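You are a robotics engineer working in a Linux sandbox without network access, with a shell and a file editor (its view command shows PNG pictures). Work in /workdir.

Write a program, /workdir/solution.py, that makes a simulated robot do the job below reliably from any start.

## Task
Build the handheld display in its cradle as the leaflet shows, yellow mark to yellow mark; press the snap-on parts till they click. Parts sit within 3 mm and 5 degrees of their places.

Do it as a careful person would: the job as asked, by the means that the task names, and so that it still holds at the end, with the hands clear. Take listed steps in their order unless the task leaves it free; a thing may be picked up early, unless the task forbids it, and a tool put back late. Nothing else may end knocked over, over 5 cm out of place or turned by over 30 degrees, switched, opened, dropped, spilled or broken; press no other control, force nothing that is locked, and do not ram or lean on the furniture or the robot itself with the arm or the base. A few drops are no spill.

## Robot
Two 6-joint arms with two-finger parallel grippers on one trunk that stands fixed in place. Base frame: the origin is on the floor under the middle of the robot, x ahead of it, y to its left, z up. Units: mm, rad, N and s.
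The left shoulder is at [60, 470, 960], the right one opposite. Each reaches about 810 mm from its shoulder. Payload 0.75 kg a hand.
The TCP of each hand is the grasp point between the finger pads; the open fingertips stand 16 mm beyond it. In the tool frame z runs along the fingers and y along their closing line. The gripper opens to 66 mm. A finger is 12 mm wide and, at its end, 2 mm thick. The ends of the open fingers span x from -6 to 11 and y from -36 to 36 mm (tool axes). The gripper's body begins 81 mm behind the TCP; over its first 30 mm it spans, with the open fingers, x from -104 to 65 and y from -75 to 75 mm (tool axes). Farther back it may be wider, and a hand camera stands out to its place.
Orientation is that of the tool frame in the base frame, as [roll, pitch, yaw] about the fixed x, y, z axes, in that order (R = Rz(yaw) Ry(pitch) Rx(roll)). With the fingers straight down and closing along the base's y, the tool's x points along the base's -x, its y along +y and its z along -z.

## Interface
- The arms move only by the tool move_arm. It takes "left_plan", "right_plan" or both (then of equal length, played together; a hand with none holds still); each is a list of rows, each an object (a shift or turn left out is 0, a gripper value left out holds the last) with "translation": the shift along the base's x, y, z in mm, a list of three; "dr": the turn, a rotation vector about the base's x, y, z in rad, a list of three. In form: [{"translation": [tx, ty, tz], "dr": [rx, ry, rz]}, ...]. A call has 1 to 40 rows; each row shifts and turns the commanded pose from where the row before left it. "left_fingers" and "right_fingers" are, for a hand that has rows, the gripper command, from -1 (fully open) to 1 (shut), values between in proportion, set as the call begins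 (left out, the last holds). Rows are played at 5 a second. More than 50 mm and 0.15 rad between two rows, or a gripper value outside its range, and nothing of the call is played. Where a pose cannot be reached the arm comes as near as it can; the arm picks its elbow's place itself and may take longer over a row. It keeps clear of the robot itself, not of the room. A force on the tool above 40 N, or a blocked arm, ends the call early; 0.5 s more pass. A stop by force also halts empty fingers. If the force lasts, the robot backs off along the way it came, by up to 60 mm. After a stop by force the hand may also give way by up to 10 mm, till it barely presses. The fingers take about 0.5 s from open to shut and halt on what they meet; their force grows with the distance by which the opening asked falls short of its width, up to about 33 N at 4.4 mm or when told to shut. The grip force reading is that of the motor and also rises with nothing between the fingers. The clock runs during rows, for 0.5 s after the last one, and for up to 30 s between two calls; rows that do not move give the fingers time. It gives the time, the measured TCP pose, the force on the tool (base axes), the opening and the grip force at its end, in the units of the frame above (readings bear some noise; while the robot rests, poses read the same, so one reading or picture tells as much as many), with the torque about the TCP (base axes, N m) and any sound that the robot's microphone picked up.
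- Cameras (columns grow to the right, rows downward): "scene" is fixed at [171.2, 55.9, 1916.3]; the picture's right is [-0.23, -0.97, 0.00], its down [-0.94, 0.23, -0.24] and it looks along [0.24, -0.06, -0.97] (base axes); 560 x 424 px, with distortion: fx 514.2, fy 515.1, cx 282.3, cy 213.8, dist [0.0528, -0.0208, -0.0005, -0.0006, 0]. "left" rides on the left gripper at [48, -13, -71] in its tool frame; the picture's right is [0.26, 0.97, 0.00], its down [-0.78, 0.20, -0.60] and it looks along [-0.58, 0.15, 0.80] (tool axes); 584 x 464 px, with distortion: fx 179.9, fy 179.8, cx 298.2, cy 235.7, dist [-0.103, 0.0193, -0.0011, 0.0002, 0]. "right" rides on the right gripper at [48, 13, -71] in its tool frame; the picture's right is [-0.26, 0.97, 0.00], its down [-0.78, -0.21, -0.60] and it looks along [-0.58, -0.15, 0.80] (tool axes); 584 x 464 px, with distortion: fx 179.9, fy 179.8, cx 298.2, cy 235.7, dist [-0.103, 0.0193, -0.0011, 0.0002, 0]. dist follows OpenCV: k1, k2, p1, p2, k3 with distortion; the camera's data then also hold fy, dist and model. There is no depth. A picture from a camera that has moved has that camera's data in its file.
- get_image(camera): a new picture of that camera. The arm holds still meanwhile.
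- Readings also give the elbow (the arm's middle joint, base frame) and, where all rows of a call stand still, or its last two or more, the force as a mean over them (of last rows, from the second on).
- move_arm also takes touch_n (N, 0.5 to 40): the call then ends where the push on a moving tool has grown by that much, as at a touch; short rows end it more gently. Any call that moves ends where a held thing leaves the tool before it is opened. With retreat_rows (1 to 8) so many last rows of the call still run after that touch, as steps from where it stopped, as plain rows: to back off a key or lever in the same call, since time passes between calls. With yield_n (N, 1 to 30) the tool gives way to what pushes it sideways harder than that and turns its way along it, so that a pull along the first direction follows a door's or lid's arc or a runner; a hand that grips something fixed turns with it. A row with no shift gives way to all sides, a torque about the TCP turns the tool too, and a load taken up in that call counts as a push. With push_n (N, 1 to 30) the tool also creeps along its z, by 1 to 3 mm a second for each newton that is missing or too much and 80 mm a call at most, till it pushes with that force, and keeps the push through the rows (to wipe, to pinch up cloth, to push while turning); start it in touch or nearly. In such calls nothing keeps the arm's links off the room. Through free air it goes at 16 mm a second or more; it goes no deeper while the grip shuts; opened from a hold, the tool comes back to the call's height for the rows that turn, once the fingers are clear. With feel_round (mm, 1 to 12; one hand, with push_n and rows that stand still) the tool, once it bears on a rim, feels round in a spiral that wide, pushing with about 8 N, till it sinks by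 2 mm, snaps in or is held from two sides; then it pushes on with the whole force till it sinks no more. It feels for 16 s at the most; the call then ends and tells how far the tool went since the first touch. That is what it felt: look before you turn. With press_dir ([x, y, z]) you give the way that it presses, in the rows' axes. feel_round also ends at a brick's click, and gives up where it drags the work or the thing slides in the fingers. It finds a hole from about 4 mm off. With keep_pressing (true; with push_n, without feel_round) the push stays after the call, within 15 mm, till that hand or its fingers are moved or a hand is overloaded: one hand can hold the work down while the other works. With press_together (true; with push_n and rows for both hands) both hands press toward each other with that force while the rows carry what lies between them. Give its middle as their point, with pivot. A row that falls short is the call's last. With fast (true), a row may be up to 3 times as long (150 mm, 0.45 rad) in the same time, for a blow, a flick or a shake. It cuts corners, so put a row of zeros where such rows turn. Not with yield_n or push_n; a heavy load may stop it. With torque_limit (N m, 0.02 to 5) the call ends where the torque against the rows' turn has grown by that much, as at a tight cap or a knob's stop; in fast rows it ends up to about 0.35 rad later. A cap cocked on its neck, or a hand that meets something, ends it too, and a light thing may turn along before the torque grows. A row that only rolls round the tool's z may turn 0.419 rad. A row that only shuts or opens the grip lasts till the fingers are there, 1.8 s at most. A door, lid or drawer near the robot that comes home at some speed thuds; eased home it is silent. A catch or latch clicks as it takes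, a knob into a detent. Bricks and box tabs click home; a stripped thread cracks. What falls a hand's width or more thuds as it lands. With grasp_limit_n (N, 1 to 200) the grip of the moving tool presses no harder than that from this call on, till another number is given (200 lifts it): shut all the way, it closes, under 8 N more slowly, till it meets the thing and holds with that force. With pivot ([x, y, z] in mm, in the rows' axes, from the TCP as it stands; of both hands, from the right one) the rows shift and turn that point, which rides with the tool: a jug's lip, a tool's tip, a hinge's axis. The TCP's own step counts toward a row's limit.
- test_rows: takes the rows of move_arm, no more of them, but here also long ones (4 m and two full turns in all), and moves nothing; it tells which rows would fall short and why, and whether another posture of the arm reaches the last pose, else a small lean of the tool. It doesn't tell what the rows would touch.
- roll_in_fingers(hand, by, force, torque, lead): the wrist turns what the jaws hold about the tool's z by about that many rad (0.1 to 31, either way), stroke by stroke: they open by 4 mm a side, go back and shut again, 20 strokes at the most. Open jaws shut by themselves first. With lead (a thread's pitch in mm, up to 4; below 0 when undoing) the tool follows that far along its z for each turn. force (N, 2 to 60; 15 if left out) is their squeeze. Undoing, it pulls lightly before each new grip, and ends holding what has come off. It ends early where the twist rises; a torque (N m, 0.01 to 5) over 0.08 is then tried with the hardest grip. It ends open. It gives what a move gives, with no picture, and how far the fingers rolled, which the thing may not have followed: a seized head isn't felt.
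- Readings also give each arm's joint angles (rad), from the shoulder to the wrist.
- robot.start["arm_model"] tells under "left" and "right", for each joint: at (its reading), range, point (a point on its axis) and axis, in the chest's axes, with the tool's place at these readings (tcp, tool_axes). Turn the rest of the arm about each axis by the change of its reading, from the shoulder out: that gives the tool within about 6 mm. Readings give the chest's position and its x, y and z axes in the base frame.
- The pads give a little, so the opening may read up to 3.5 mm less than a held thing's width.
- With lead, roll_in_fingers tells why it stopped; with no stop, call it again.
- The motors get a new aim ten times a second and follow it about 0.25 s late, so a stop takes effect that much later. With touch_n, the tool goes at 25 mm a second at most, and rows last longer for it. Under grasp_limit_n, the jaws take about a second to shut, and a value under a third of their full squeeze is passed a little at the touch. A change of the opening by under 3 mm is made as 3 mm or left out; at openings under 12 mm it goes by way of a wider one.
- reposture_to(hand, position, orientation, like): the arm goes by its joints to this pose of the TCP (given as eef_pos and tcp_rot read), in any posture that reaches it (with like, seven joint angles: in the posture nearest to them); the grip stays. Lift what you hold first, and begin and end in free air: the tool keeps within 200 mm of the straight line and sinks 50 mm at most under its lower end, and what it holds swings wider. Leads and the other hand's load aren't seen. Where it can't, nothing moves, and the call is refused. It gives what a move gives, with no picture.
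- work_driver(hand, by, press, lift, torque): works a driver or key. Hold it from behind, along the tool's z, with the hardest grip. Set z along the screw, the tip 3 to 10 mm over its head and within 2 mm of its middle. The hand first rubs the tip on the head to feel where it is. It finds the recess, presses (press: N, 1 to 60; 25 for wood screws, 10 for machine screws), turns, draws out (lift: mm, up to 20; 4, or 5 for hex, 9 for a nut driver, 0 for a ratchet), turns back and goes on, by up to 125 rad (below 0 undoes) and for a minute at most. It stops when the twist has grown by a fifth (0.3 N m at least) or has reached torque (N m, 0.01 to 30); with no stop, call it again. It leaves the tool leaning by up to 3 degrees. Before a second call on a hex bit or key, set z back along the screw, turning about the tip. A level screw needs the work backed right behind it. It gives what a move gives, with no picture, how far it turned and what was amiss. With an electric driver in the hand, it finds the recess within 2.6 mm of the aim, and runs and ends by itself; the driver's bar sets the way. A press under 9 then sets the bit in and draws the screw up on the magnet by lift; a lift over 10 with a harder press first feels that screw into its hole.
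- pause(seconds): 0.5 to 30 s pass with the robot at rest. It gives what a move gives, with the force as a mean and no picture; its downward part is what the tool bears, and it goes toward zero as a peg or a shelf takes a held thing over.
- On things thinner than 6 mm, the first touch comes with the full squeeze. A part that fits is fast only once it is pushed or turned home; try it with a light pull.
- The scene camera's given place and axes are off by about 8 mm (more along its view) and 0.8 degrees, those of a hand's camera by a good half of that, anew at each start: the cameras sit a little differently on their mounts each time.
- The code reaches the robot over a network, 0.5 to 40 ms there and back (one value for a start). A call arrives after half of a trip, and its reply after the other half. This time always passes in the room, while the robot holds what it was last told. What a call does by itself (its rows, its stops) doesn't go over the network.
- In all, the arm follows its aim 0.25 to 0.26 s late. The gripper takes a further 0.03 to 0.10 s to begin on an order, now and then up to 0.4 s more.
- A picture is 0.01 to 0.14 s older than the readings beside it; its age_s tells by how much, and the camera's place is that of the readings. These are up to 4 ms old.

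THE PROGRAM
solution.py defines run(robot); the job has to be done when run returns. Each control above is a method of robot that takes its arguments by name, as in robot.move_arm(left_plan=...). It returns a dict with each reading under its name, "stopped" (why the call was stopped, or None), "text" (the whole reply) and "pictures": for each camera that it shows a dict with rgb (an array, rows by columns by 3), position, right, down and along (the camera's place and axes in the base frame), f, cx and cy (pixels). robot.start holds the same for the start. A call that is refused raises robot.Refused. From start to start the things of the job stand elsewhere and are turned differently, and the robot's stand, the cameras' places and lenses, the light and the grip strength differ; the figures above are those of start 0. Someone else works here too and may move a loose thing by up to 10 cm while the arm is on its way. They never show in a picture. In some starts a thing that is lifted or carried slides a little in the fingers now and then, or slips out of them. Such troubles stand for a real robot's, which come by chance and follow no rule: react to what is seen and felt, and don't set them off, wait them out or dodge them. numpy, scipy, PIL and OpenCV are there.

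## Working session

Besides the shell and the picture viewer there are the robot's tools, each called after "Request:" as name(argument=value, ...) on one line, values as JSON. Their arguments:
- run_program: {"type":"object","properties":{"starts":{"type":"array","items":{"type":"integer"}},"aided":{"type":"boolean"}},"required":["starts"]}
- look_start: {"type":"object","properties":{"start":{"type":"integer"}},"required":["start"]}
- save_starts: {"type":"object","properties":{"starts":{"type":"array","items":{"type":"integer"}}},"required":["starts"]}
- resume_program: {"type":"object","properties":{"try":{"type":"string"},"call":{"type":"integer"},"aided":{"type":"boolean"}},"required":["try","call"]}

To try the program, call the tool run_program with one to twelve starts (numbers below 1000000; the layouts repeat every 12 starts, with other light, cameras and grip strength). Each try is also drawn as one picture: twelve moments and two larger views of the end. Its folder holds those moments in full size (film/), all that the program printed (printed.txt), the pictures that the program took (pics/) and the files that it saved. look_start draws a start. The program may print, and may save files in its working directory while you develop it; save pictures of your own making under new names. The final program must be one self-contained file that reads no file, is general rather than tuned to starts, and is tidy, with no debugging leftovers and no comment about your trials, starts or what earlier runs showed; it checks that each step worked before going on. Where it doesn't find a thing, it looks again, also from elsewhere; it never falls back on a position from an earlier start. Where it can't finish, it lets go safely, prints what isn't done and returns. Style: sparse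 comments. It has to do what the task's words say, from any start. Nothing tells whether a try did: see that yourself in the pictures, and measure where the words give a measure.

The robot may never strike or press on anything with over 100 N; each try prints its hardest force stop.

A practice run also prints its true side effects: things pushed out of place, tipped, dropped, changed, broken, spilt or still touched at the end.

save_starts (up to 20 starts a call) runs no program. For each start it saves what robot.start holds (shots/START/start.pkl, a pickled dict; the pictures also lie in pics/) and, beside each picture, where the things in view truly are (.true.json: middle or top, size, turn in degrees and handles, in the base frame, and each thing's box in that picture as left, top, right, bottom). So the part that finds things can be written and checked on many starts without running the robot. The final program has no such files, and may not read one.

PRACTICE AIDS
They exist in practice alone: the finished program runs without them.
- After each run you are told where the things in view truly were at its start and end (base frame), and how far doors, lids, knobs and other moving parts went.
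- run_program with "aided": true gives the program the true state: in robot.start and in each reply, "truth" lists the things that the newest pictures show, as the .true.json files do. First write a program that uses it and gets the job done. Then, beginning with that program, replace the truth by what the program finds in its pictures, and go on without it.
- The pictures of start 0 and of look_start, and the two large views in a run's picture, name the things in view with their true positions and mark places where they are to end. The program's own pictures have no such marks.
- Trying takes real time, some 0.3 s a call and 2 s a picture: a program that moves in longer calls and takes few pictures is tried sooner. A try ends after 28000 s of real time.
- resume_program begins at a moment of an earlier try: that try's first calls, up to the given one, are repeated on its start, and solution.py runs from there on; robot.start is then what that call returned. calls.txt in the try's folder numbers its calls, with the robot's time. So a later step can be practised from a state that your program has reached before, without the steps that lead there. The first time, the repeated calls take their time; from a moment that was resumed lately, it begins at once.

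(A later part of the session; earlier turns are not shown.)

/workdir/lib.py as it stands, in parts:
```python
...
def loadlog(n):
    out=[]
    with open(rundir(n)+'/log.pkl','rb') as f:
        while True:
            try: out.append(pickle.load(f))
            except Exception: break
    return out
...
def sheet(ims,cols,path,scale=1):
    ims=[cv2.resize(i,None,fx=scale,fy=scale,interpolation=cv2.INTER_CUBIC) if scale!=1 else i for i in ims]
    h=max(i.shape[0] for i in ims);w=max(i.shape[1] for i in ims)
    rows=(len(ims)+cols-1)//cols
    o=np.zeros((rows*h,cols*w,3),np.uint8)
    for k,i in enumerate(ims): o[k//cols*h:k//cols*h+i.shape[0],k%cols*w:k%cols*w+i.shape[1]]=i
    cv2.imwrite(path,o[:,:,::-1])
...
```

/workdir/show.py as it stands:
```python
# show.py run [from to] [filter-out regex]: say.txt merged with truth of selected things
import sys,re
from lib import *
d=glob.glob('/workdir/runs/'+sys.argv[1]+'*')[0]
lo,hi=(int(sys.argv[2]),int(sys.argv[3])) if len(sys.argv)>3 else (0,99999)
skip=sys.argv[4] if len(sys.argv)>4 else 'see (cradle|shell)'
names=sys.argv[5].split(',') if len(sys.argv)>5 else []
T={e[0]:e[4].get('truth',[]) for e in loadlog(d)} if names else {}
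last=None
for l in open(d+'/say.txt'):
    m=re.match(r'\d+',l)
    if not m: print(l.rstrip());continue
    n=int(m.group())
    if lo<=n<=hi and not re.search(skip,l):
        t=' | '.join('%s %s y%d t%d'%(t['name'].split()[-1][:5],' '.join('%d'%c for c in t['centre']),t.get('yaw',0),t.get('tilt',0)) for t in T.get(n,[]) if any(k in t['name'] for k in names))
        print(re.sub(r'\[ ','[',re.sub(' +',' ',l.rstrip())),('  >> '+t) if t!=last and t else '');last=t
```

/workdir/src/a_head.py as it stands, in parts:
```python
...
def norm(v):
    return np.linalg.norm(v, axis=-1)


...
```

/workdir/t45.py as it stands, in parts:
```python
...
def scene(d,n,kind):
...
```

Request:
run_program(starts=[136,140,142,143,144,145,146,147], aided=true)

```text
start 136: the program ran to its end; ended at 1531 s after 1122 calls; force stops 0; side effects: none; picture: runs/034_start136/film.png
truly, at the start (base frame, mm): back shell middle [411.0, -209.0, 752.0], turned -76.0 degrees; round speaker middle [517.0, -355.0, 745.0], turned -91.0 degrees; white spacer middle [612.0, -226.0, 752.0], turned -90.0 degrees; white spacer middle [612.0, -278.0, 752.0], turned -90.0 degrees; white spacer middle [612.0, -330.0, 752.0], turned -90.0 degrees; white spacer middle [612.0, -382.0, 752.0], turned -90.0 degrees; circuit board middle [474.0, 340.0, 771.0], turned -86.0 degrees; diffuser middle [561.0, 293.0, 757.0], turned -88.0 degrees; black screen middle [564.0, 201.0, 758.0], turned -85.0 degrees; battery middle [383.0, -392.0, 745.0], turned -115.0 degrees; backlight frame middle [479.0, 195.0, 763.0], turned -88.0 degrees; steel bezel middle [646.0, 295.0, 756.0], turned -88.0 degrees; front cover middle [543.0, -231.0, 751.0], turned -90.0 degrees; red key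 cap middle [662.0, -226.0, 752.0], turned -90.0 degrees; yellow key cap middle [662.0, -278.0, 752.0], turned -90.0 degrees; green key cap middle [662.0, -330.0, 752.0], turned -90.0 degrees
truly, at the end (base frame, mm): back shell middle [500.0, -9.0, 762.0], turned -90.0 degrees; circuit board middle [501.0, -9.0, 781.0], turned -90.0 degrees; black screen middle [501.0, 11.0, 779.0], turned -89.0 degrees; steel bezel middle [501.0, 11.0, 780.0], turned -90.0 degrees; front cover middle [500.0, -9.0, 775.0], turned -90.0 degrees; red key cap middle [517.0, -36.0, 793.0], turned -77.0 degrees; yellow key cap middle [501.0, -36.0, 794.0], turned -121.0 degrees; green key cap middle [485.0, -36.0, 793.0], turned -119.0 degrees; black wheel cap middle [501.0, -63.0, 795.0], turned -60.0 degrees; panel holder middle [561.0, 293.0, 748.0], turned -88.0 degrees; tare key middle [409.0, -852.0, 791.0], slid to -0.0 (shut 0.0, open 2.0); peg holder middle [637.0, -304.0, 745.0], turned -90.0 degrees; bench scale middle [335.0, -910.0, 778.0], turned 90.0 degrees
truly, parts that move: tare key slides from 0 (shut) to 2 (open) mm: -0 at the start, -0 to -0 on the way, -0 at the end
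the speaker is not where it was

start 140: the program ran to its end; ended at 1491 s after 1066 calls; force stops 0; side effects: none; picture: runs/034_start140/film.png
truly, at the start (base frame, mm): back shell middle [326.0, -147.0, 752.0], turned -111.0 degrees; round speaker middle [508.0, -358.0, 745.0], turned -127.0 degrees; white spacer middle [624.0, -381.0, 752.0], turned -90.0 degrees; circuit board middle [470.0, 315.0, 771.0], turned -94.0 degrees; light guide middle [559.0, 347.0, 758.0], turned -99.0 degrees; diffuser middle [549.0, 256.0, 757.0], turned -96.0 degrees; black screen middle [539.0, 165.0, 758.0], turned -93.0 degrees; battery middle [341.0, -297.0, 745.0], turned -64.0 degrees; backlight frame middle [454.0, 171.0, 763.0], turned -96.0 degrees; steel bezel middle [633.0, 247.0, 756.0], turned -96.0 degrees; front cover middle [489.0, -227.0, 751.0], turned -111.0 degrees; green key cap middle [674.0, -329.0, 752.0], turned -90.0 degrees; black wheel cap middle [674.0, -381.0, 754.0], turned -90.0 degrees; tare key middle [409.0, -852.0, 791.0], slid to -0.0 (shut 0.0, open 2.0); bench scale middle [335.0, -910.0, 778.0], turned 90.0 degrees; scale power key middle [409.0, -968.0, 791.0], slid to -0.0 (shut 0.0, open 2.0)
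truly, at the end (base frame, mm): back shell middle [500.0, -9.0, 762.0], turned -90.0 degrees; circuit board middle [501.0, -9.0, 781.0], turned -90.0 degrees; black screen middle [502.0, 11.0, 779.0], turned -91.0 degrees; steel bezel middle [501.0, 11.0, 780.0], turned -91.0 degrees; front cover middle [500.0, -9.0, 775.0], turned -90.0 degrees; tare key middle [409.0, -852.0, 791.0], slid to -0.0 (shut 0.0, open 2.0); panel holder middle [549.0, 256.0, 748.0], turned -96.0 degrees; peg holder middle [648.0, -304.0, 745.0], turned -90.0 degrees; bench scale middle [335.0, -910.0, 778.0], turned 90.0 degrees
truly, parts that move: tare key slides from 0 (shut) to 2 (open) mm: -0 at the start, -0 to -0 on the way, -0 at the end; scale power key slides from 0 (shut) to 2 (open) mm: -0 at the start, -0 to -0 on the way, -0 at the end

start 142: the program ran to its end; ended at 1776 s after 1263 calls; force stops 0; side effects: none; picture: runs/034_start142/film.png
truly, at the start (base frame, mm): back shell middle [367.0, -185.0, 752.0], turned -56.0 degrees; round speaker middle [494.0, -400.0, 745.0], turned -90.0 degrees; white spacer middle [621.0, -383.0, 752.0], turned -92.0 degrees; circuit board middle [463.0, 367.0, 771.0], turned -101.0 degrees; light guide middle [555.0, 389.0, 758.0], turned -106.0 degrees; diffuser middle [535.0, 299.0, 757.0], turned -103.0 degrees; black screen middle [514.0, 210.0, 758.0], turned -100.0 degrees; battery middle [407.0, -392.0, 745.0], turned -117.0 degrees; backlight frame middle [430.0, 226.0, 763.0], turned -103.0 degrees; steel bezel middle [617.0, 280.0, 756.0], turned -103.0 degrees; front cover middle [534.0, -234.0, 751.0], turned -104.0 degrees; black wheel cap middle [671.0, -384.0, 754.0], turned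 -92.0 degrees; tare key middle [409.0, -852.0, 791.0], slid to -0.0 (shut 0.0, open 2.0); bench scale middle [335.0, -910.0, 778.0], turned 90.0 degrees; panel holder middle [535.0, 299.0, 748.0], turned -103.0 degrees; finished display module middle [650.0, -897.0, 969.0], turned -99.0 degrees
truly, at the end (base frame, mm): back shell middle [500.0, -10.0, 762.0], turned -90.0 degrees; circuit board middle [501.0, -9.0, 781.0], turned -90.0 degrees; black screen middle [501.0, 11.0, 779.0], turned -91.0 degrees; steel bezel middle [501.0, 11.0, 780.0], turned -91.0 degrees; front cover middle [500.0, -10.0, 775.0], turned -91.0 degrees; green key cap middle [485.0, -36.0, 793.0], turned 103.0 degrees; black wheel cap middle [501.0, -63.0, 795.0], turned -60.0 degrees; panel holder middle [535.0, 299.0, 748.0], turned -103.0 degrees; tare key middle [409.0, -852.0, 791.0], slid to -0.0 (shut 0.0, open 2.0); peg holder middle [650.0, -307.0, 745.0], turned -91.0 degrees; bench scale middle [335.0, -910.0, 778.0], turned 90.0 degrees
truly, parts that move: tare key slides from 0 (shut) to 2 (open) mm: -0 at the start, -0 to -0 on the way, -0 at the end
the part slipped from the fingers

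start 143: the program ran to its end; ended at 1573 s after 1129 calls; force stops 0; side effects: none; picture: runs/034_start143/film.png
truly, at the start (base frame, mm): back shell middle [355.0, -150.0, 752.0], turned -124.0 degrees; round speaker middle [424.0, -415.0, 745.0], turned -124.0 degrees; white spacer middle [605.0, -249.0, 752.0], turned -89.0 degrees; white spacer middle [607.0, -301.0, 752.0], turned -89.0 degrees; white spacer middle [608.0, -353.0, 752.0], turned -89.0 degrees; white spacer middle [609.0, -405.0, 752.0], turned -89.0 degrees; circuit board middle [470.0, 325.0, 771.0], turned -86.0 degrees; light guide middle [554.0, 370.0, 758.0], turned -91.0 degrees; diffuser middle [557.0, 278.0, 757.0], turned -88.0 degrees; black screen middle [560.0, 186.0, 758.0], turned -85.0 degrees; battery middle [324.0, -403.0, 745.0], turned -81.0 degrees; backlight frame middle [475.0, 180.0, 763.0], turned -88.0 degrees; steel bezel middle [642.0, 281.0, 756.0], turned -88.0 degrees; front cover middle [500.0, -218.0, 751.0], turned -81.0 degrees; red key cap middle [655.0, -248.0, 752.0], turned -89.0 degrees; yellow key cap middle [657.0, -300.0, 752.0], turned -89.0 degrees
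truly, at the end (base frame, mm): back shell middle [500.0, -10.0, 762.0], turned -90.0 degrees; circuit board middle [500.0, -10.0, 781.0], turned -90.0 degrees; black screen middle [500.0, 11.0, 779.0], turned -90.0 degrees; steel bezel middle [500.0, 10.0, 780.0], turned -90.0 degrees; front cover middle [500.0, -10.0, 775.0], turned -91.0 degrees; panel holder middle [557.0, 278.0, 748.0], turned -88.0 degrees; tare key middle [409.0, -852.0, 791.0], slid to -0.0 (shut 0.0, open 2.0); peg holder middle [630.0, -327.0, 745.0], turned -89.0 degrees; bench scale middle [335.0, -910.0, 778.0], turned 90.0 degrees
truly, parts that move: tare key slides from 0 (shut) to 2 (open) mm: -0 at the start, -0 to -0 on the way, -0 at the end
the speaker is not where it was

start 144: the program ran to its end; ended at 1232 s after 812 calls; force stops 1, the hardest at 40 N; side effects: none; picture: runs/034_start144/film.png
truly, at the start (base frame, mm): back shell middle [356.0, -126.0, 752.0], turned -111.0 degrees; round speaker middle [441.0, -402.0, 745.0], turned -122.0 degrees; white spacer middle [631.0, -244.0, 752.0], turned -87.0 degrees; white spacer middle [634.0, -296.0, 752.0], turned -87.0 degrees; white spacer middle [636.0, -348.0, 752.0], turned -87.0 degrees; white spacer middle [639.0, -400.0, 752.0], turned -87.0 degrees; circuit board middle [342.0, 342.0, 771.0], turned -100.0 degrees; light guide middle [434.0, 365.0, 758.0], turned -105.0 degrees; diffuser middle [414.0, 275.0, 757.0], turned -102.0 degrees; black screen middle [395.0, 185.0, 758.0], turned -99.0 degrees; battery middle [372.0, -347.0, 745.0], turned -84.0 degrees; backlight frame middle [311.0, 200.0, 763.0], turned -102.0 degrees; steel bezel middle [497.0, 257.0, 756.0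], turned -102.0 degrees; front cover middle [475.0, -222.0, 751.0], turned -102.0 degrees; red key cap middle [681.0, -241.0, 752.0], turned -87.0 degrees; yellow key cap middle [684.0, -293.0, 752.0], turned -87.0 degrees
truly, at the end (base frame, mm): 
the part slipped from the fingers
the part slipped from the fingers
the diffuser is not in the fingers
the fingers do not get down beside the diffuser
the part slipped from the fingers
the part slipped from the fingers
the part slipped from the fingers
the diffuser is not in the fingers
GAVE UP the diffuser could not be fitted

start 145: the program ran to its end; ended at 1607 s after 782 calls; force stops 1, the hardest at 60 N; side effects: none; picture: runs/034_start145/film.png
truly, at the start (base frame, mm): back shell middle [367.0, -188.0, 752.0], turned -75.0 degrees; round speaker middle [514.0, -385.0, 745.0], turned -105.0 degrees; white spacer middle [628.0, -217.0, 752.0], turned -86.0 degrees; white spacer middle [631.0, -269.0, 752.0], turned -86.0 degrees; white spacer middle [634.0, -320.0, 752.0], turned -86.0 degrees; white spacer middle [637.0, -372.0, 752.0], turned -86.0 degrees; circuit board middle [401.0, 339.0, 771.0], turned -74.0 degrees; light guide middle [474.0, 400.0, 758.0], turned -79.0 degrees; diffuser middle [496.0, 311.0, 757.0], turned -76.0 degrees; black screen middle [518.0, 221.0, 758.0], turned -73.0 degrees; battery middle [462.0, -358.0, 745.0], turned -94.0 degrees; backlight frame middle [436.0, 198.0, 763.0], turned -76.0 degrees; steel bezel middle [578.0, 331.0, 756.0], turned -76.0 degrees; front cover middle [525.0, -208.0, 751.0], turned -97.0 degrees; red key cap middle [677.0, -213.0, 752.0], turned -86.0 degrees; yellow key cap middle [681.0, -265.0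, 752.0], turned -86.0 degrees
truly, at the end (base frame, mm): back shell middle [500.0, -11.0, 762.0], turned -90.0 degrees; circuit board middle [500.0, -11.0, 781.0], turned -90.0 degrees; light guide middle [500.0, 8.0, 776.0], turned -90.0 degrees; diffuser middle [393.0, 65.0, 740.0], turned -43.0 degrees; black screen middle [518.0, 221.0, 758.0], turned -73.0 degrees; battery middle [500.0, 9.0, 759.0], turned -90.0 degrees; backlight frame middle [500.0, 9.0, 775.0], turned -90.0 degrees; steel bezel middle [578.0, 331.0, 756.0], turned -76.0 degrees; front cover middle [525.0, -208.0, 751.0], turned -97.0 degrees; red key cap middle [674.0, -213.0, 752.0], turned -86.0 degrees; yellow key cap middle [678.0, -265.0, 752.0], turned -86.0 degrees; green key cap middle [682.0, -317.0, 752.0], turned -86.0 degrees; black wheel cap middle [686.0, -369.0, 754.0], turned -86.0 degrees; panel holder middle [496.0, 311.0, 748.0], turned -76.0 degrees; tare key middle [409.0, -852.0, 791.0], slid to -0.0 (shut 0.0, open 2.0); peg holder middle [655.0, -293.0, 745.0], turned -86.0 degrees
truly, parts that move: tare key slides from 0 (shut) to 2 (open) mm: -0 at the start, -0 to -0 on the way, -0 at the end
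the part slipped from the fingers
the diffuser is not in the fingers
the part slipped from the fingers
the part slipped from the fingers
the fingers do not get down beside the diffuser
the diffuser is not in the fingers
the diffuser is not where it was
the left arm met something
GAVE UP the diffuser could not be fitted

start 146: the program ran to its end; ended at 1885 s after 1328 calls; force stops 0; side effects: none; picture: runs/034_start146/film.png
truly, at the start (base frame, mm): back shell middle [398.0, -261.0, 752.0], turned -73.0 degrees; round speaker middle [557.0, -339.0, 745.0], turned -88.0 degrees; white spacer middle [611.0, -258.0, 752.0], turned -87.0 degrees; white spacer middle [614.0, -310.0, 752.0], turned -87.0 degrees; white spacer middle [616.0, -361.0, 752.0], turned -87.0 degrees; white spacer middle [619.0, -413.0, 752.0], turned -87.0 degrees; circuit board middle [398.0, 345.0, 771.0], turned -71.0 degrees; light guide middle [468.0, 410.0, 758.0], turned -76.0 degrees; diffuser middle [494.0, 321.0, 757.0], turned -73.0 degrees; black screen middle [520.0, 233.0, 758.0], turned -70.0 degrees; battery middle [456.0, -430.0, 745.0], turned -109.0 degrees; backlight frame middle [439.0, 206.0, 763.0], turned -73.0 degrees; steel bezel middle [575.0, 346.0, 756.0], turned -73.0 degrees; front cover middle [517.0, -217.0, 751.0], turned -70.0 degrees; red key cap middle [661.0, -255.0, 752.0], turned -87.0 degrees; yellow key cap middle [664.0, -307.0, 752.0], turned -87.0 degrees
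truly, at the end (base frame, mm): back shell middle [500.0, -9.0, 762.0], turned -90.0 degrees; circuit board middle [501.0, -9.0, 781.0], turned -90.0 degrees; black screen middle [501.0, 11.0, 779.0], turned -91.0 degrees; steel bezel middle [501.0, 11.0, 780.0], turned -91.0 degrees; front cover middle [500.0, -9.0, 775.0], turned -91.0 degrees; yellow key cap middle [501.0, -36.0, 793.0], turned -113.0 degrees; green key cap middle [485.0, -36.0, 793.0], turned -116.0 degrees; black wheel cap middle [501.0, -63.0, 795.0], turned -42.0 degrees; panel holder middle [494.0, 321.0, 748.0], turned -73.0 degrees; tare key middle [409.0, -852.0, 791.0], slid to -0.0 (shut 0.0, open 2.0); peg holder middle [636.0, -333.0, 745.0], turned -87.0 degrees; bench scale middle [335.0, -910.0, 778.0], turned 90.0 degrees
truly, parts that move: tare key slides from 0 (shut) to 2 (open) mm: -0 at the start, -0 to -0 on the way, -0 at the end
the part slipped from the fingers
the diffuser does not sit right
the part slipped from the fingers
the screen does not go in

start 147: the program ran to its end; ended at 851 s after 485 calls; force stops 0; side effects: none; picture: runs/034_start147/film.png
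truly, at the start (base frame, mm): back shell middle [368.0, -240.0, 752.0], turned -99.0 degrees; round speaker middle [489.0, -441.0, 745.0], turned -77.0 degrees; white spacer middle [614.0, -240.0, 752.0], turned -89.0 degrees; white spacer middle [615.0, -292.0, 752.0], turned -89.0 degrees; white spacer middle [616.0, -344.0, 752.0], turned -89.0 degrees; white spacer middle [617.0, -396.0, 752.0], turned -89.0 degrees; circuit board middle [440.0, 408.0, 771.0], turned -109.0 degrees; light guide middle [534.0, 417.0, 758.0], turned -114.0 degrees; diffuser middle [502.0, 331.0, 757.0], turned -111.0 degrees; black screen middle [470.0, 245.0, 758.0], turned -108.0 degrees; battery middle [378.0, -370.0, 745.0], turned -73.0 degrees; backlight frame middle [389.0, 272.0, 763.0], turned -111.0 degrees; steel bezel middle [582.0, 301.0, 756.0], turned -111.0 degrees; front cover middle [519.0, -223.0, 751.0], turned -104.0 degrees; red key cap middle [664.0, -239.0, 752.0], turned -89.0 degrees; yellow key cap middle [665.0, -291.0, 752.0], turned -89.0 degrees
truly, at the end (base frame, mm): back shell middle [500.0, -10.0, 762.0], turned -90.0 degrees; round speaker middle [499.0, -40.0, 759.0], turned -30.0 degrees; white spacer middle [485.0, -70.0, 760.0], turned -85.0 degrees; white spacer middle [485.0, 50.0, 760.0], turned -37.0 degrees; white spacer middle [514.0, 49.0, 760.0], turned -95.0 degrees; circuit board middle [440.0, 408.0, 771.0], turned -109.0 degrees; light guide middle [534.0, 417.0, 758.0], turned -114.0 degrees; diffuser middle [502.0, 331.0, 757.0], turned -111.0 degrees; black screen middle [470.0, 245.0, 758.0], turned -108.0 degrees; battery middle [500.0, 10.0, 759.0], turned -90.0 degrees; backlight frame middle [389.0, 272.0,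 763.0], turned -111.0 degrees; steel bezel middle [582.0, 301.0, 756.0], turned -111.0 degrees; front cover middle [519.0, -223.0, 751.0], turned -104.0 degrees; black wheel cap middle [665.0, -394.0, 754.0], turned -89.0 degrees; panel holder middle [502.0, 331.0, 748.0], turned -111.0 degrees; peg holder middle [638.0, -317.0, 745.0], turned -89.0 degrees
the part slipped from the fingers
the spacer is nowhere to be seen
the spacer is not where it was
the spacer is not where it was
the spacer is not in the fingers
the spacer is not in the fingers
GAVE UP the spacer could not be fitted
```

```bash
cd /workdir && export PYTHONDONTWRITEBYTECODE=1; for s in 142 144 145 146 147; do echo == $s; grep -nE "TROUBLE|STOP|sight|retrieve|put down|tell apart|^[0-9]+ [a-z ]+ (left|right) \[|gripped" runs/034_start$s/say.txt | cut -d: -f2- | awk '/TROUBLE|STOP/{f=1} {a[NR]=$0} f&&!p{print a[NR-2];print a[NR-1];p=1} f{print}' | cut -c1-200 | head -48; done
```

```text
== 142
1095 green cap right [ 30.   0.  45. 105.]
1112   gripped 12.1 17.4 [-10.8  -0.7   2.1]
1120   STOP stopped in row 4 (right hand): the held thing left the tool; the commanded pose is now the measured one
1120 TROUBLE the part slipped from the fingers
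1126   sight [(0.35, [400.0, 24.0, 740.0], 'green cap'), (0.33, [400.0, 24.0, 740.0], 'flipped green cap'), (0.28, [401.0, 23.0, 746.0], 'green cap')]
1131   sight [(0.54, [400.0, 25.0, 740.0], 'green cap'), (0.49, [400.0, 25.0, 740.0], 'flipped green cap'), (0.33, [400.0, 25.0, 746.0], 'green cap')]
1131   tell apart [('green cap', 0), ('flipped green cap', 0)] [34.6 73. ]
1132 green cap right [ 30.   0.  90. 105.]
1150   gripped 12.1 18.2 [-1.5 -2.   3. ]
1196 knob right [ 30.   0.  45. 165.]
1214   gripped 21.1 18.9 [-7.2  0.3  1.5]
== 144
590 diffuser left [ 30.   0. 180.   0.]
605   gripped 39.6 6.8 [-2.9  1.6  7.5]
611   STOP stopped in row 10 (left hand): the held thing left the tool; the commanded pose is now the measured one
611 TROUBLE the part slipped from the fingers
617   sight [(0.31, [698.0, 70.0, 745.0], 'diffuser'), (0.19, [675.0, 6.0, 757.0], 'diffuser')]
622   sight [(0.54, [476.0, 1.0, 762.0], 'diffuser'), (0.4, [502.0, 2.0, 777.0], 'diffuser'), (0.29, [678.0, 1.0, 757.0], 'diffuser')]
626   sight []
632   sight [(0.78, [358.0, 11.0, 739.0], 'diffuser'), (0.38, [505.0, 253.0, 762.0], 'diffuser'), (0.3, [679.0, 68.0, 757.0], 'diffuser')]
636   sight [(0.8, [358.0, 11.0, 740.0], 'diffuser'), (0.16, [364.0, 11.0, 757.0], 'diffuser')]
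637 diffuser left [ 30.   0. 180.   0.]
652   STOP stopped in row 3 (left hand): the held thing left the tool; the commanded pose is now the measured one
652 TROUBLE the part slipped from the fingers
659   sight [(0.81, [355.0, 9.0, 740.0], 'diffuser'), (0.29, [357.0, 11.0, 757.0], 'diffuser')]
663   sight [(0.81, [355.0, 9.0, 740.0], 'diffuser'), (0.16, [361.0, 9.0, 757.0], 'diffuser')]
664 diffuser left [ 30.   0. 180.   0.]
679   STOP stopped in row 2 (left hand): the force on the tool passed its limit at 40 N (the readings are from after the 
679   gripped 32.8 0.4 [ 1.  -0.3  0.9]
679 TROUBLE the diffuser is not in the fingers
686   sight [(0.82, [353.0, 7.0, 740.0], 'diffuser'), (0.5, [498.0, 8.0, 779.0], 'diffuser'), (0.3, [354.0, 10.0, 757.0], 'diffuser')]
690   sight [(0.84, [353.0, 7.0, 739.0], 'diffuser')]
691 diffuser left [ 30.   0. 180.   0.]
704 TROUBLE the fingers do not get down beside the diffuser
710   sight [(0.82, [353.0, 7.0, 739.0], 'diffuser'), (0.5, [497.0, 10.0, 780.0], 'diffuser'), (0.47, [498.0, 6.0, 779.0], 'diffuser')]
714   sight [(0.81, [353.0, 7.0, 740.0], 'diffuser'), (0.16, [354.0, 5.0, 757.0], 'diffuser')]
715 diffuser left [ 30.   0. 180.   0.]
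729   gripped 39.6 6.3 [-1.7  0.2  6.6]
730   STOP stopped in row 5 (left hand): the held thing left the tool; the commanded pose is now the measured one
730 TROUBLE the part slipped from the fingers
737   sight [(0.82, [353.0, 7.0, 740.0], 'diffuser'), (0.52, [498.0, 8.0, 779.0], 'diffuser'), (0.23, [354.0, 8.0, 757.0], 'diffuser')]
741   sight [(0.82, [353.0, 7.0, 740.0], 'diffuser'), (0.19, [354.0, 5.0, 757.0], 'diffuser')]
742 diffuser left [ 30.   0. 180.   0.]
756   STOP stopped in row 2 (left hand): the held thing left the tool; the commanded pose is now the measured one
756 TROUBLE the part slipped from the fingers
763   sight [(0.81, [347.0, 4.0, 740.0], 'diffuser'), (0.49, [498.0, 8.0, 779.0], 'diffuser'), (0.39, [498.0, 8.0, 778.0], 'diffuser')]
767   sight [(0.8, [347.0, 4.0, 740.0], 'diffuser'), (0.18, [348.0, 1.0, 757.0], 'diffuser')]
768 diffuser left [ 33.   0. 180.   0.]
782   gripped 39.6 3.4 [-3.7  3.1  5.7]
783   STOP stopped in row 5 (left hand): the held thing left the tool; the commanded pose is now the measured one
783 TROUBLE the part slipped from the fingers
790   sight [(0.82, [344.0, 2.0, 740.0], 'diffuser'), (0.5, [498.0, 7.0, 779.0], 'diffuser'), (0.48, [497.0, 8.0, 779.0], 'diffuser')]
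794   sight [(0.8, [344.0, 2.0, 740.0], 'diffuser'), (0.16, [346.0, -0.0, 757.0], 'diffuser')]
795 diffuser right [ 33.   0.   0. 180.]
809   gripped 47.5 3.0 [ 0.4 -4.2 10.4]
809 TROUBLE the diffuser is not in the fingers
== 145
549 diffuser left [ 30.   0. 180.   0.]
564   gripped 39.6 3.4 [-5.2  0.9  3.7]
567   STOP stopped in row 14 (left hand): the held thing left the tool; the commanded pose is now the measured one
567 TROUBLE the part slipped from the fingers
573   sight [(0.86, [401.0, 81.0, 739.0], 'diffuser'), (0.29, [401.0, 81.0, 757.0], 'diffuser')]
576   sight [(0.86, [401.0, 81.0, 740.0], 'diffuser'), (0.35, [422.0, 59.0, 739.0], 'diffuser'), (0.18, [514.0, 75.0, 757.0], 'diffuser')]
577 diffuser left [ 36.   0. 180.   0.]
594   gripped 0.7 0.3 [-0.2  1.3  4.4]
594 TROUBLE the diffuser is not in the fingers
602   sight [(0.86, [399.0, 79.0, 740.0], 'diffuser'), (0.23, [397.0, 83.0, 757.0], 'diffuser'), (0.2, [515.0, 75.0, 757.0], 'diffuser')]
606   sight [(0.86, [399.0, 79.0, 740.0], 'diffuser'), (0.18, [512.0, 75.0, 757.0], 'diffuser')]
607 diffuser left [ 36.   0. 180.   0.]
625   gripped 39.6 4.2 [-1.4  2.8  4. ]
626   STOP stopped in row 7 (left hand): the held thing left the tool; the commanded pose is now the measured one
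626 TROUBLE the part slipped from the fingers
628   STOP stopped in row 25 (left hand): the arm was blocked; the commanded pose is now the measured one
637   sight [(0.88, [400.0, 78.0, 739.0], 'diffuser'), (0.23, [396.0, 82.0, 757.0], 'diffuser')]
641   sight [(0.85, [400.0, 78.0, 740.0], 'diffuser'), (0.17, [513.0, 74.0, 757.0], 'diffuser')]
642 diffuser left [ 36.   0. 180.   0.]
663   gripped 40.0 3.1 [-1.3  3.   7.7]
664   STOP stopped in row 4 (left hand): the held thing left the tool; the commanded pose is now the measured one
664 TROUBLE the part slipped from the fingers
666   STOP stopped in row 17 (left hand): the arm was blocked; the commanded pose is now the measured one
675   sight [(0.89, [398.0, 75.0, 739.0], 'diffuser'), (0.25, [398.0, 76.0, 757.0], 'diffuser'), (0.22, [515.0, 75.0, 757.0], 'diffuser')]
679   sight [(0.86, [398.0, 75.0, 740.0], 'diffuser'), (0.54, [520.0, 73.0, 751.0], 'diffuser')]
680 diffuser left [ 36.   0. 180.   0.]
697 TROUBLE the fingers do not get down beside the diffuser
705   sight [(0.88, [397.0, 74.0, 739.0], 'diffuser'), (0.23, [398.0, 75.0, 757.0], 'diffuser')]
708   sight [(0.85, [397.0, 75.0, 740.0], 'diffuser'), (0.4, [516.0, 73.0, 752.0], 'diffuser')]
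709 diffuser left [ 36.   0. 180.   0.]
729   gripped 29.5 3.0 [0.4 2.1 5.8]
729 TROUBLE the diffuser is not in the fingers
738   sight [(0.88, [394.0, 72.0, 739.0], 'diffuser'), (0.22, [392.0, 76.0, 757.0], 'diffuser')]
742   sight [(0.83, [394.0, 72.0, 740.0], 'diffuser'), (0.25, [525.0, 20.0, 757.0], 'diffuser'), (0.22, [416.0, 52.0, 740.0], 'diffuser')]
743 diffuser left [ 36.   0. 180.   0.]
756 TROUBLE the diffuser is not where it was
765   sight [(0.85, [393.0, 72.0, 740.0], 'diffuser'), (0.27, [463.0, 66.0, 757.0], 'diffuser')]
771   sight [(0.75, [394.0, 72.0, 739.0], 'diffuser'), (0.5, [466.0, -65.0, 753.0], 'diffuser'), (0.23, [462.0, 65.0, 757.0], 'diffuser')]
772 diffuser left [ 36.   0. 180.   0.]
776   STOP stopped in row 22 (left hand): the force on the tool passed its limit at 60 N (the readings are from after the
776 TROUBLE the left arm met something
== 146
424 frame left [ 30.   0. 180.   0.]
439   gripped 45.1 14.7 [-3.3  0.9  3. ]
440   STOP stopped in row 9 (left hand): the held thing left the tool; the commanded pose is now the measured one
440 TROUBLE the part slipped from the fingers
446   sight [(0.5, [405.0, 200.0, 747.0], 'frame'), (0.47, [403.0, 198.0, 741.0], 'frame'), (0.27, [566.0, 345.0, 755.0], 'frame')]
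450   sight [(0.66, [404.0, 198.0, 746.0], 'frame'), (0.53, [404.0, 198.0, 745.0], 'frame'), (0.19, [416.0, 204.0, 757.0], 'frame')]
451 frame left [ 30.   0. 180.   0.]
470   gripped 45.1 13.5 [-4.6  4.   4.8]
515 light guide left [ 30.   0. 180.   0.]
530   gripped 39.2 9.0 [-5.9 -0.2  2.9]
582 diffuser left [ 30.   0. 180.   0.]
596   gripped 39.6 6.1 [-1.2  0.3  5.3]
652 TROUBLE the diffuser does not sit right
652 diffuser left [30.  0.  0.  0.]
662   gripped 40.0 5.8 [-4.   5.4  4.2]
665   STOP stopped in row 7 (left hand): the held thing left the tool; the commanded pose is now the measured one
665 TROUBLE the part slipped from the fingers
671   sight [(0.79, [398.0, -12.0, 741.0], 'diffuser'), (0.49, [503.0, 12.0, 779.0], 'diffuser'), (0.44, [398.0, -13.0, 745.0], 'diffuser')]
675   sight [(0.8, [398.0, -13.0, 744.0], 'diffuser'), (0.52, [398.0, -14.0, 744.0], 'diffuser'), (0.41, [501.0, 10.0, 778.0], 'diffuser')]
676 diffuser left [ 30.   0. 180.   0.]
693   gripped 40.0 3.5 [-3.9  4.6  2.8]
744 screen left [30.  0.  0.  0.]
759   gripped 39.6 5.3 [-5.   1.1  2.5]
871 TROUBLE the screen does not go in
871   put down [516.8 245.6 765.5] [ 0.2 -0.5 -0.9]
884 screen left [30.  0.  0.  0.]
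898   gripped 39.2 8.6 [-0.7  0.4  4.3]
950 bezel left [ 30.   0. 180.   0.]
965   gripped 49.6 10.1 [-8.   0.6  2.7]
1010 cover right [ 30.   0. 180. 180.]
1029   gripped 57.4 22.4 [-9.9 -4.1  4.3]
1073 red cap right [ 30.   0.  45. 150.]
1086   gripped 11.8 17.4 [-3.  -0.3  4.8]
1137 yellow cap right [ 30.   0.  45. 105.]
1154   gripped 11.8 19.0 [-10.7  -2.5   2.6]
1199 green cap right [ 30.   0.  45. 105.]
1216   gripped 11.8 18.4 [-6.  -0.2  2.5]
1261 knob right [ 30.   0.  30. 165.]
1280   gripped 20.7 18.6 [-7.7  0.3  1.9]
== 147
331 spacer right [ 30.   0.  30. 165.]
343   gripped 10.6 17.7 [-2.3  0.8  1.8]
346   STOP stopped in row 16 (right hand): the held thing left the tool; the commanded pose is now the measured one
346 TROUBLE the part slipped from the fingers
352   sight [(0.38, [468.0, -103.0, 749.0], 'tipped spacer'), (0.35, [530.0, -104.0, 749.0], 'tipped spacer')]
356   sight [(0.27, [457.0, -90.0, 749.0], 'tipped spacer')]
362   sight []
367   sight [(0.26, [530.0, -224.0, 740.0], 'spacer'), (0.24, [529.0, -220.0, 746.0], 'spacer'), (0.24, [529.0, -220.0, 746.0], 'spacer')]
371   sight []
377   sight [(0.28, [530.0, -225.0, 740.0], 'spacer'), (0.28, [530.0, -224.0, 746.0], 'spacer'), (0.25, [529.0, -224.0, 746.0], 'spacer')]
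381   sight []
387   sight []
392   sight []
392 TROUBLE the spacer is nowhere to be seen
396   sight [(0.38, [457.0, -93.0, 749.0], 'tipped spacer'), (0.37, [467.0, -104.0, 749.0], 'tipped spacer'), (0.33, [531.0, -104.0, 749.0], 'tipped spacer')]
400   sight [(0.25, [472.0, -99.0, 749.0], 'tipped spacer')]
406   sight [(0.45, [461.0, -71.0, 749.0], 'tipped spacer'), (0.32, [462.0, -72.0, 749.0], 'tipped spacer'), (0.25, [503.0, 67.0, 754.0], 'tipped spacer')]
410   sight [(0.31, [473.0, -98.0, 749.0], 'tipped spacer'), (0.24, [531.0, -62.0, 754.0], 'tipped spacer')]
411 retrieve tipped spacer right 6.0 (3, np.float64(2.5476878248557835)) 0.0 38.0 True
416 TROUBLE the spacer is not where it was
421   sight [(0.39, [457.0, -92.0, 749.0], 'tipped spacer'), (0.31, [457.0, -91.0, 749.0], 'tipped spacer')]
425   sight [(0.33, [470.0, -99.0, 749.0], 'tipped spacer')]
426 retrieve tipped spacer right 5.2 (3, np.float64(2.5476878248557835)) 0.0 38.0 True
431 TROUBLE the spacer is not where it was
436   sight [(0.38, [457.0, -92.0, 749.0], 'tipped spacer'), (0.32, [458.0, -90.0, 749.0], 'tipped spacer')]
440   sight [(0.39, [471.0, -101.0, 749.0], 'tipped spacer'), (0.29, [533.0, -77.0, 759.0], 'tipped spacer'), (0.24, [533.0, -67.0, 759.0], 'tipped spacer')]
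441 retrieve tipped spacer right 4.4 (3, np.float64(2.5476878248557835)) 0.0 32.0 True
455   gripped 0.0 24.8 [-4.5 -2.8 10.1]
455 TROUBLE the spacer is not in the fingers
461   sight [(0.37, [456.0, -92.0, 749.0], 'tipped spacer'), (0.3, [457.0, -90.0, 749.0], 'tipped spacer')]
465   sight [(0.4, [470.0, -102.0, 749.0], 'tipped spacer'), (0.25, [531.0, -77.0, 754.0], 'tipped spacer'), (0.23, [533.0, -67.0, 758.0], 'tipped spacer')]
466 retrieve tipped spacer right 5.7 (3, np.float64(2.5476878248557835)) 0.0 24.0 True
482   gripped 0.0 6.9 [-4.4 -6.4  9.6]
482 TROUBLE the spacer is not in the fingers
```

```bash
cd /workdir && export PYTHONDONTWRITEBYTECODE=1; python3 show.py 034_start144 590 613 'see (cradle|shell|board|frame)' diffuser; python3 show.py 034_start145 549 569 'see (cradle|shell|board|frame)' diffuser; cat > t47.py <<'E'
import sys
from lib import *
d=glob.glob('runs/'+sys.argv[1]+'*')[0];lo,hi=map(int,sys.argv[2:4]);h=sys.argv[4]
for i,name,tag,a,r in loadlog(d)[lo:hi+1]:
    pl=a.get(h+'_plan',[])
    print(i,name,'rows',len(pl),'max %.1f'%max([np.linalg.norm(x.get('translation',[0])) for x in pl]+[0]),{k:v for k,v in a.items() if 'plan' not in k and k not in('position','like','orientation')},r.get('clock'),r.get(h+'_eef_pos'),r.get(h+'_gripper_width'),r.get(h+'_grip_force'),[l for l in r['text'].split('\n') if l.startswith('heard')])
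E
python3 t47.py 034_start144 604 612 left; python3 t47.py 034_start145 563 568 left;python3 t47.py 034_start146 661 666 left
```

```text
590 see light guide OK 0.88 n18 s1 [0. 0.4 -0.1 0. -0. -0.5]   >> diffu 414 275 757 y-102 t0
590 left True [-0. 0.2 -0. -0. -0. -0.1] 
590 CHECKPOINT 10 
590 diffuser left [30. 0. 180. 0.] 
594 see diffuser OK 0.90 n94 s0 [-0.5 -0.4 -0.2 -0.4 0. -3.1] 
597 see diffuser OK 0.92 n78 s0 [-0.1 -0.1 -0.2 -0.4 -1. -0.3] 
597 nudge [-0.3 0.2 12.9] F [0.5 0.4 3. ] 
598 nudge [-0.5 0.2 9.8] F [-0.3 0.6 2. ] 
599 nudge [-0.1 0.1 7.5] F [2.6 -0.2 2.5] 
600 nudge [-0.6 0.1 5.1] F [0.8 1. 3.4] 
601 nudge [0.6 -0.3 3.1] F [-6.9 2. 2.5] 
602 nudge [0.2 -0.4 1.8] F [-2.9 0.4 3.5] 
603 nudge [0.1 0.2 0.6] F [-1.7 -0.6 3.6] 
604 nudge [-0. 0.3 0.1] F [-3.1 -0.4 3.5] 
605 gripped 39.6 6.8 [-2.9 1.6 7.5]   >> diffu 415 275 757 y-102 t0
610 see diffuser OK 0.92 n62 s1 [-0.3 -0. -0.2 3.1 -14.9 2.6]   >> diffu 379 -16 822 y-90 t6
611 STOP stopped in row 10 (left hand): the held thing left the tool; the commanded pose is now the measured one 
611 TROUBLE the part slipped from the fingers 
549 see light guide OK 0.92 n18 s1 [-0. -0.2 0.6 -0.1 0.1 0.3]   >> diffu 496 311 757 y-76 t0
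549 left True [-0. -0.1 0.1 -0. -0. 0.1] 
549 CHECKPOINT 10 
549 diffuser left [30. 0. 180. 0.] 
553 see diffuser OK 0.95 n95 s3 [5.3 -2.2 -0.4 -1.1 2.5 -14.2] 
556 see diffuser OK 0.93 n79 s1 [0.1 -0.3 0. 1.2 -0.1 -0.6] 
556 nudge [-0.3 0.7 13.6] F [-6.3 1.5 3.5] 
557 nudge [-0. 0.7 10.1] F [-6.9 1.2 2.8] 
558 nudge [-0.1 0.5 7. ] F [-6.7 1.6 3.6] 
559 nudge [0. -0.8 3.4] F [-6.9 0.8 4.1] 
560 nudge [0.2 -0.3 1.9] F [-5.6 0.4 3.4] 
561 nudge [0.6 0. 1.6] F [-4.9 -0.5 3.2] 
562 nudge [0.7 -0.1 0.4] F [-4.4 1.3 4.7] 
563 nudge [0.4 -0.1 -1.6] F [-7.3 1.1 3.3] 
564 gripped 39.6 3.4 [-5.2 0.9 3.7]   >> diffu 498 311 758 y-76 t0
567 TEXT ['heard: thud'] 
567 STOP stopped in row 14 (left hand): the held thing left the tool; the commanded pose is now the measured one 
567 TROUBLE the part slipped from the fingers 
604 move_arm rows 1 max 1.1 {} 886.0 [412.9, 280.4, 768.3] 53.6 0.0 []
605 move_arm rows 10 max 0.0 {'grasp_limit_n': 4, 'left_fingers': 1.0} 889.5 [414.1, 279.5, 768.1] 39.6 6.8 []
606 move_arm rows 12 max 17.5 {} 892.5 [415.5, 280.6, 834.1] 39.6 6.1 []
607 move_arm rows 3 max 5.0 {} 893.7 [416.0, 280.7, 842.9] 39.6 6.8 []
608 move_arm rows 17 max 32.0 {} 897.6 [379.5, -8.9, 839.9] 39.6 6.3 []
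609 move_arm rows 3 max 6.7 {} 898.8 [378.1, -9.2, 832.5] 39.6 7.0 []
610 get_image rows 0 max 0.0 {'camera': 'left'} None None None None []
611 move_arm rows 10 max 21.8 {} 902.7 [499.3, 19.1, 833.2] 16.9 0.1 []
612 move_arm rows 3 max 0.0 {'left_fingers': -1.0} 905.2 [499.2, 18.9, 834.1] 65.9 0.0 []
563 move_arm rows 1 max 0.9 {} 840.6 [506.7, 328.3, 776.1] 54.0 0.1 []
564 move_arm rows 10 max 0.0 {'grasp_limit_n': 4, 'left_fingers': 1.0} 844.2 [508.2, 328.6, 776.2] 39.6 3.4 []
565 move_arm rows 12 max 18.5 {} 847.1 [506.3, 327.1, 842.1] 39.6 3.8 []
566 move_arm rows 3 max 6.0 {} 848.3 [505.4, 327.0, 853.4] 39.6 4.4 []
567 move_arm rows 19 max 33.8 {} 852.2 [421.7, 39.5, 856.0] 21.2 0.1 ['heard: thud']
568 move_arm rows 3 max 0.0 {'left_fingers': -1.0} 853.9 [421.7, 39.4, 856.1] 65.9 0.0 []
661 move_arm rows 1 max 1.1 {} 1003.9 [502.1, 17.7, 796.8] 54.0 0.0 []
662 move_arm rows 10 max 0.0 {'grasp_limit_n': 4, 'left_fingers': 1.0} 1007.5 [502.7, 17.0, 797.2] 40.0 5.8 []
663 move_arm rows 9 max 31.2 {} 1009.9 [503.8, 17.8, 841.4] 40.0 5.7 []
664 move_arm rows 3 max 5.6 {} 1011.0 [503.1, 17.5, 850.3] 40.0 5.4 []
665 move_arm rows 7 max 31.7 {} 1013.5 [381.9, -10.7, 851.5] 23.7 0.0 []
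666 move_arm rows 26 max 36.8 {} 1019.4 [383.2, 518.6, 916.7] 0.0 0.0 []
```

```bash
cd /workdir && ls runs/034_start144 runs/034_start144/film; ls shots/0/ shots/0/pics; python3 -c "
from lib import *
ims=[cv2.imread(glob.glob('shots/%d/pics/*scene.png'%k)[0])[:,:,::-1] for k in (0,1,2,3,5,7)]
sheet(ims,3,'tmp/a.png')"; python3 show.py 034_start146 665 695 'see (cradle|shell|board|frame)' diffuser
```

```text
runs/034_start144:
calls.txt
cp_0.pkl
cp_1.pkl
cp_10.pkl
cp_2.pkl
cp_3.pkl
cp_4.pkl
cp_5.pkl
cp_6.pkl
cp_7.pkl
cp_8.pkl
cp_9.pkl
film
film.png
fits.pkl
log.pkl
pics
printed.txt
say.txt
solution.py

runs/034_start144/film:
00_0s.png
01_50s.png
02_119s.png
03_151s.png
04_224s.png
05_311s.png
06_428s.png
07_590s.png
08_807s.png
09_945s.png
10_1107s.png
11_1232s.png
shots/0/:
pics
start.pkl

shots/0/pics:
000_left.json
000_left.png
000_left.true.json
000_right.json
000_right.png
000_right.true.json
000_scene.json
000_scene.png
000_scene.true.json
665 STOP stopped in row 7 (left hand): the held thing left the tool; the commanded pose is now the measured one   >> diffu 397 -16 743 y-93 t0
665 TROUBLE the part slipped from the fingers 
671 sight [(0.79, [398.0, -12.0, 741.0], 'diffuser'), (0.49, [503.0, 12.0, 779.0], 'diffuser'), (0.44, [398.0, -13.0, 745.0], 'diffuser')] 
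675 sight [(0.8, [398.0, -13.0, 744.0], 'diffuser'), (0.52, [398.0, -14.0, 744.0], 'diffuser'), (0.41, [501.0, 10.0, 778.0], 'diffuser')] 
676 see diffuser OK 0.92 n78 s0 [0.6 -0.3 0.2 0.3 -4.6 -1.5] 
676 diffuser left [30. 0. 180. 0.] 
682 see diffuser OK 0.87 n94 s8 [-0.9 0.4 2. 16.5 -53.5 11.2] 
685 see diffuser OK 0.90 n79 s5 [0.9 -0.1 -0.7 3.5 6.8 -2.7] 
685 nudge [1.4 -1.5 16.4] F [-1.7 2.6 3.3] 
686 nudge [-0.7 0.3 12.3] F [1.6 -2.7 2.4] 
687 nudge [0.1 0.3 10.1] F [0.5 -0.1 3.7] 
688 nudge [-0.2 0.3 8. ] F [0.3 0.1 2.7] 
689 nudge [-0.4 0.6 4.5] F [0.7 1. 3. ] 
690 nudge [0.7 -0.4 3.4] F [-6.1 7.6 2.7] 
691 nudge [0.7 -0.8 2.1] F [-4.2 5.1 3.3] 
692 nudge [0.3 -0.5 -0.1] F [-5.4 6.6 3. ] 
693 gripped 40.0 3.5 [-3.9 4.6 2.8]   >> diffu 397 -17 744 y-93 t0
```

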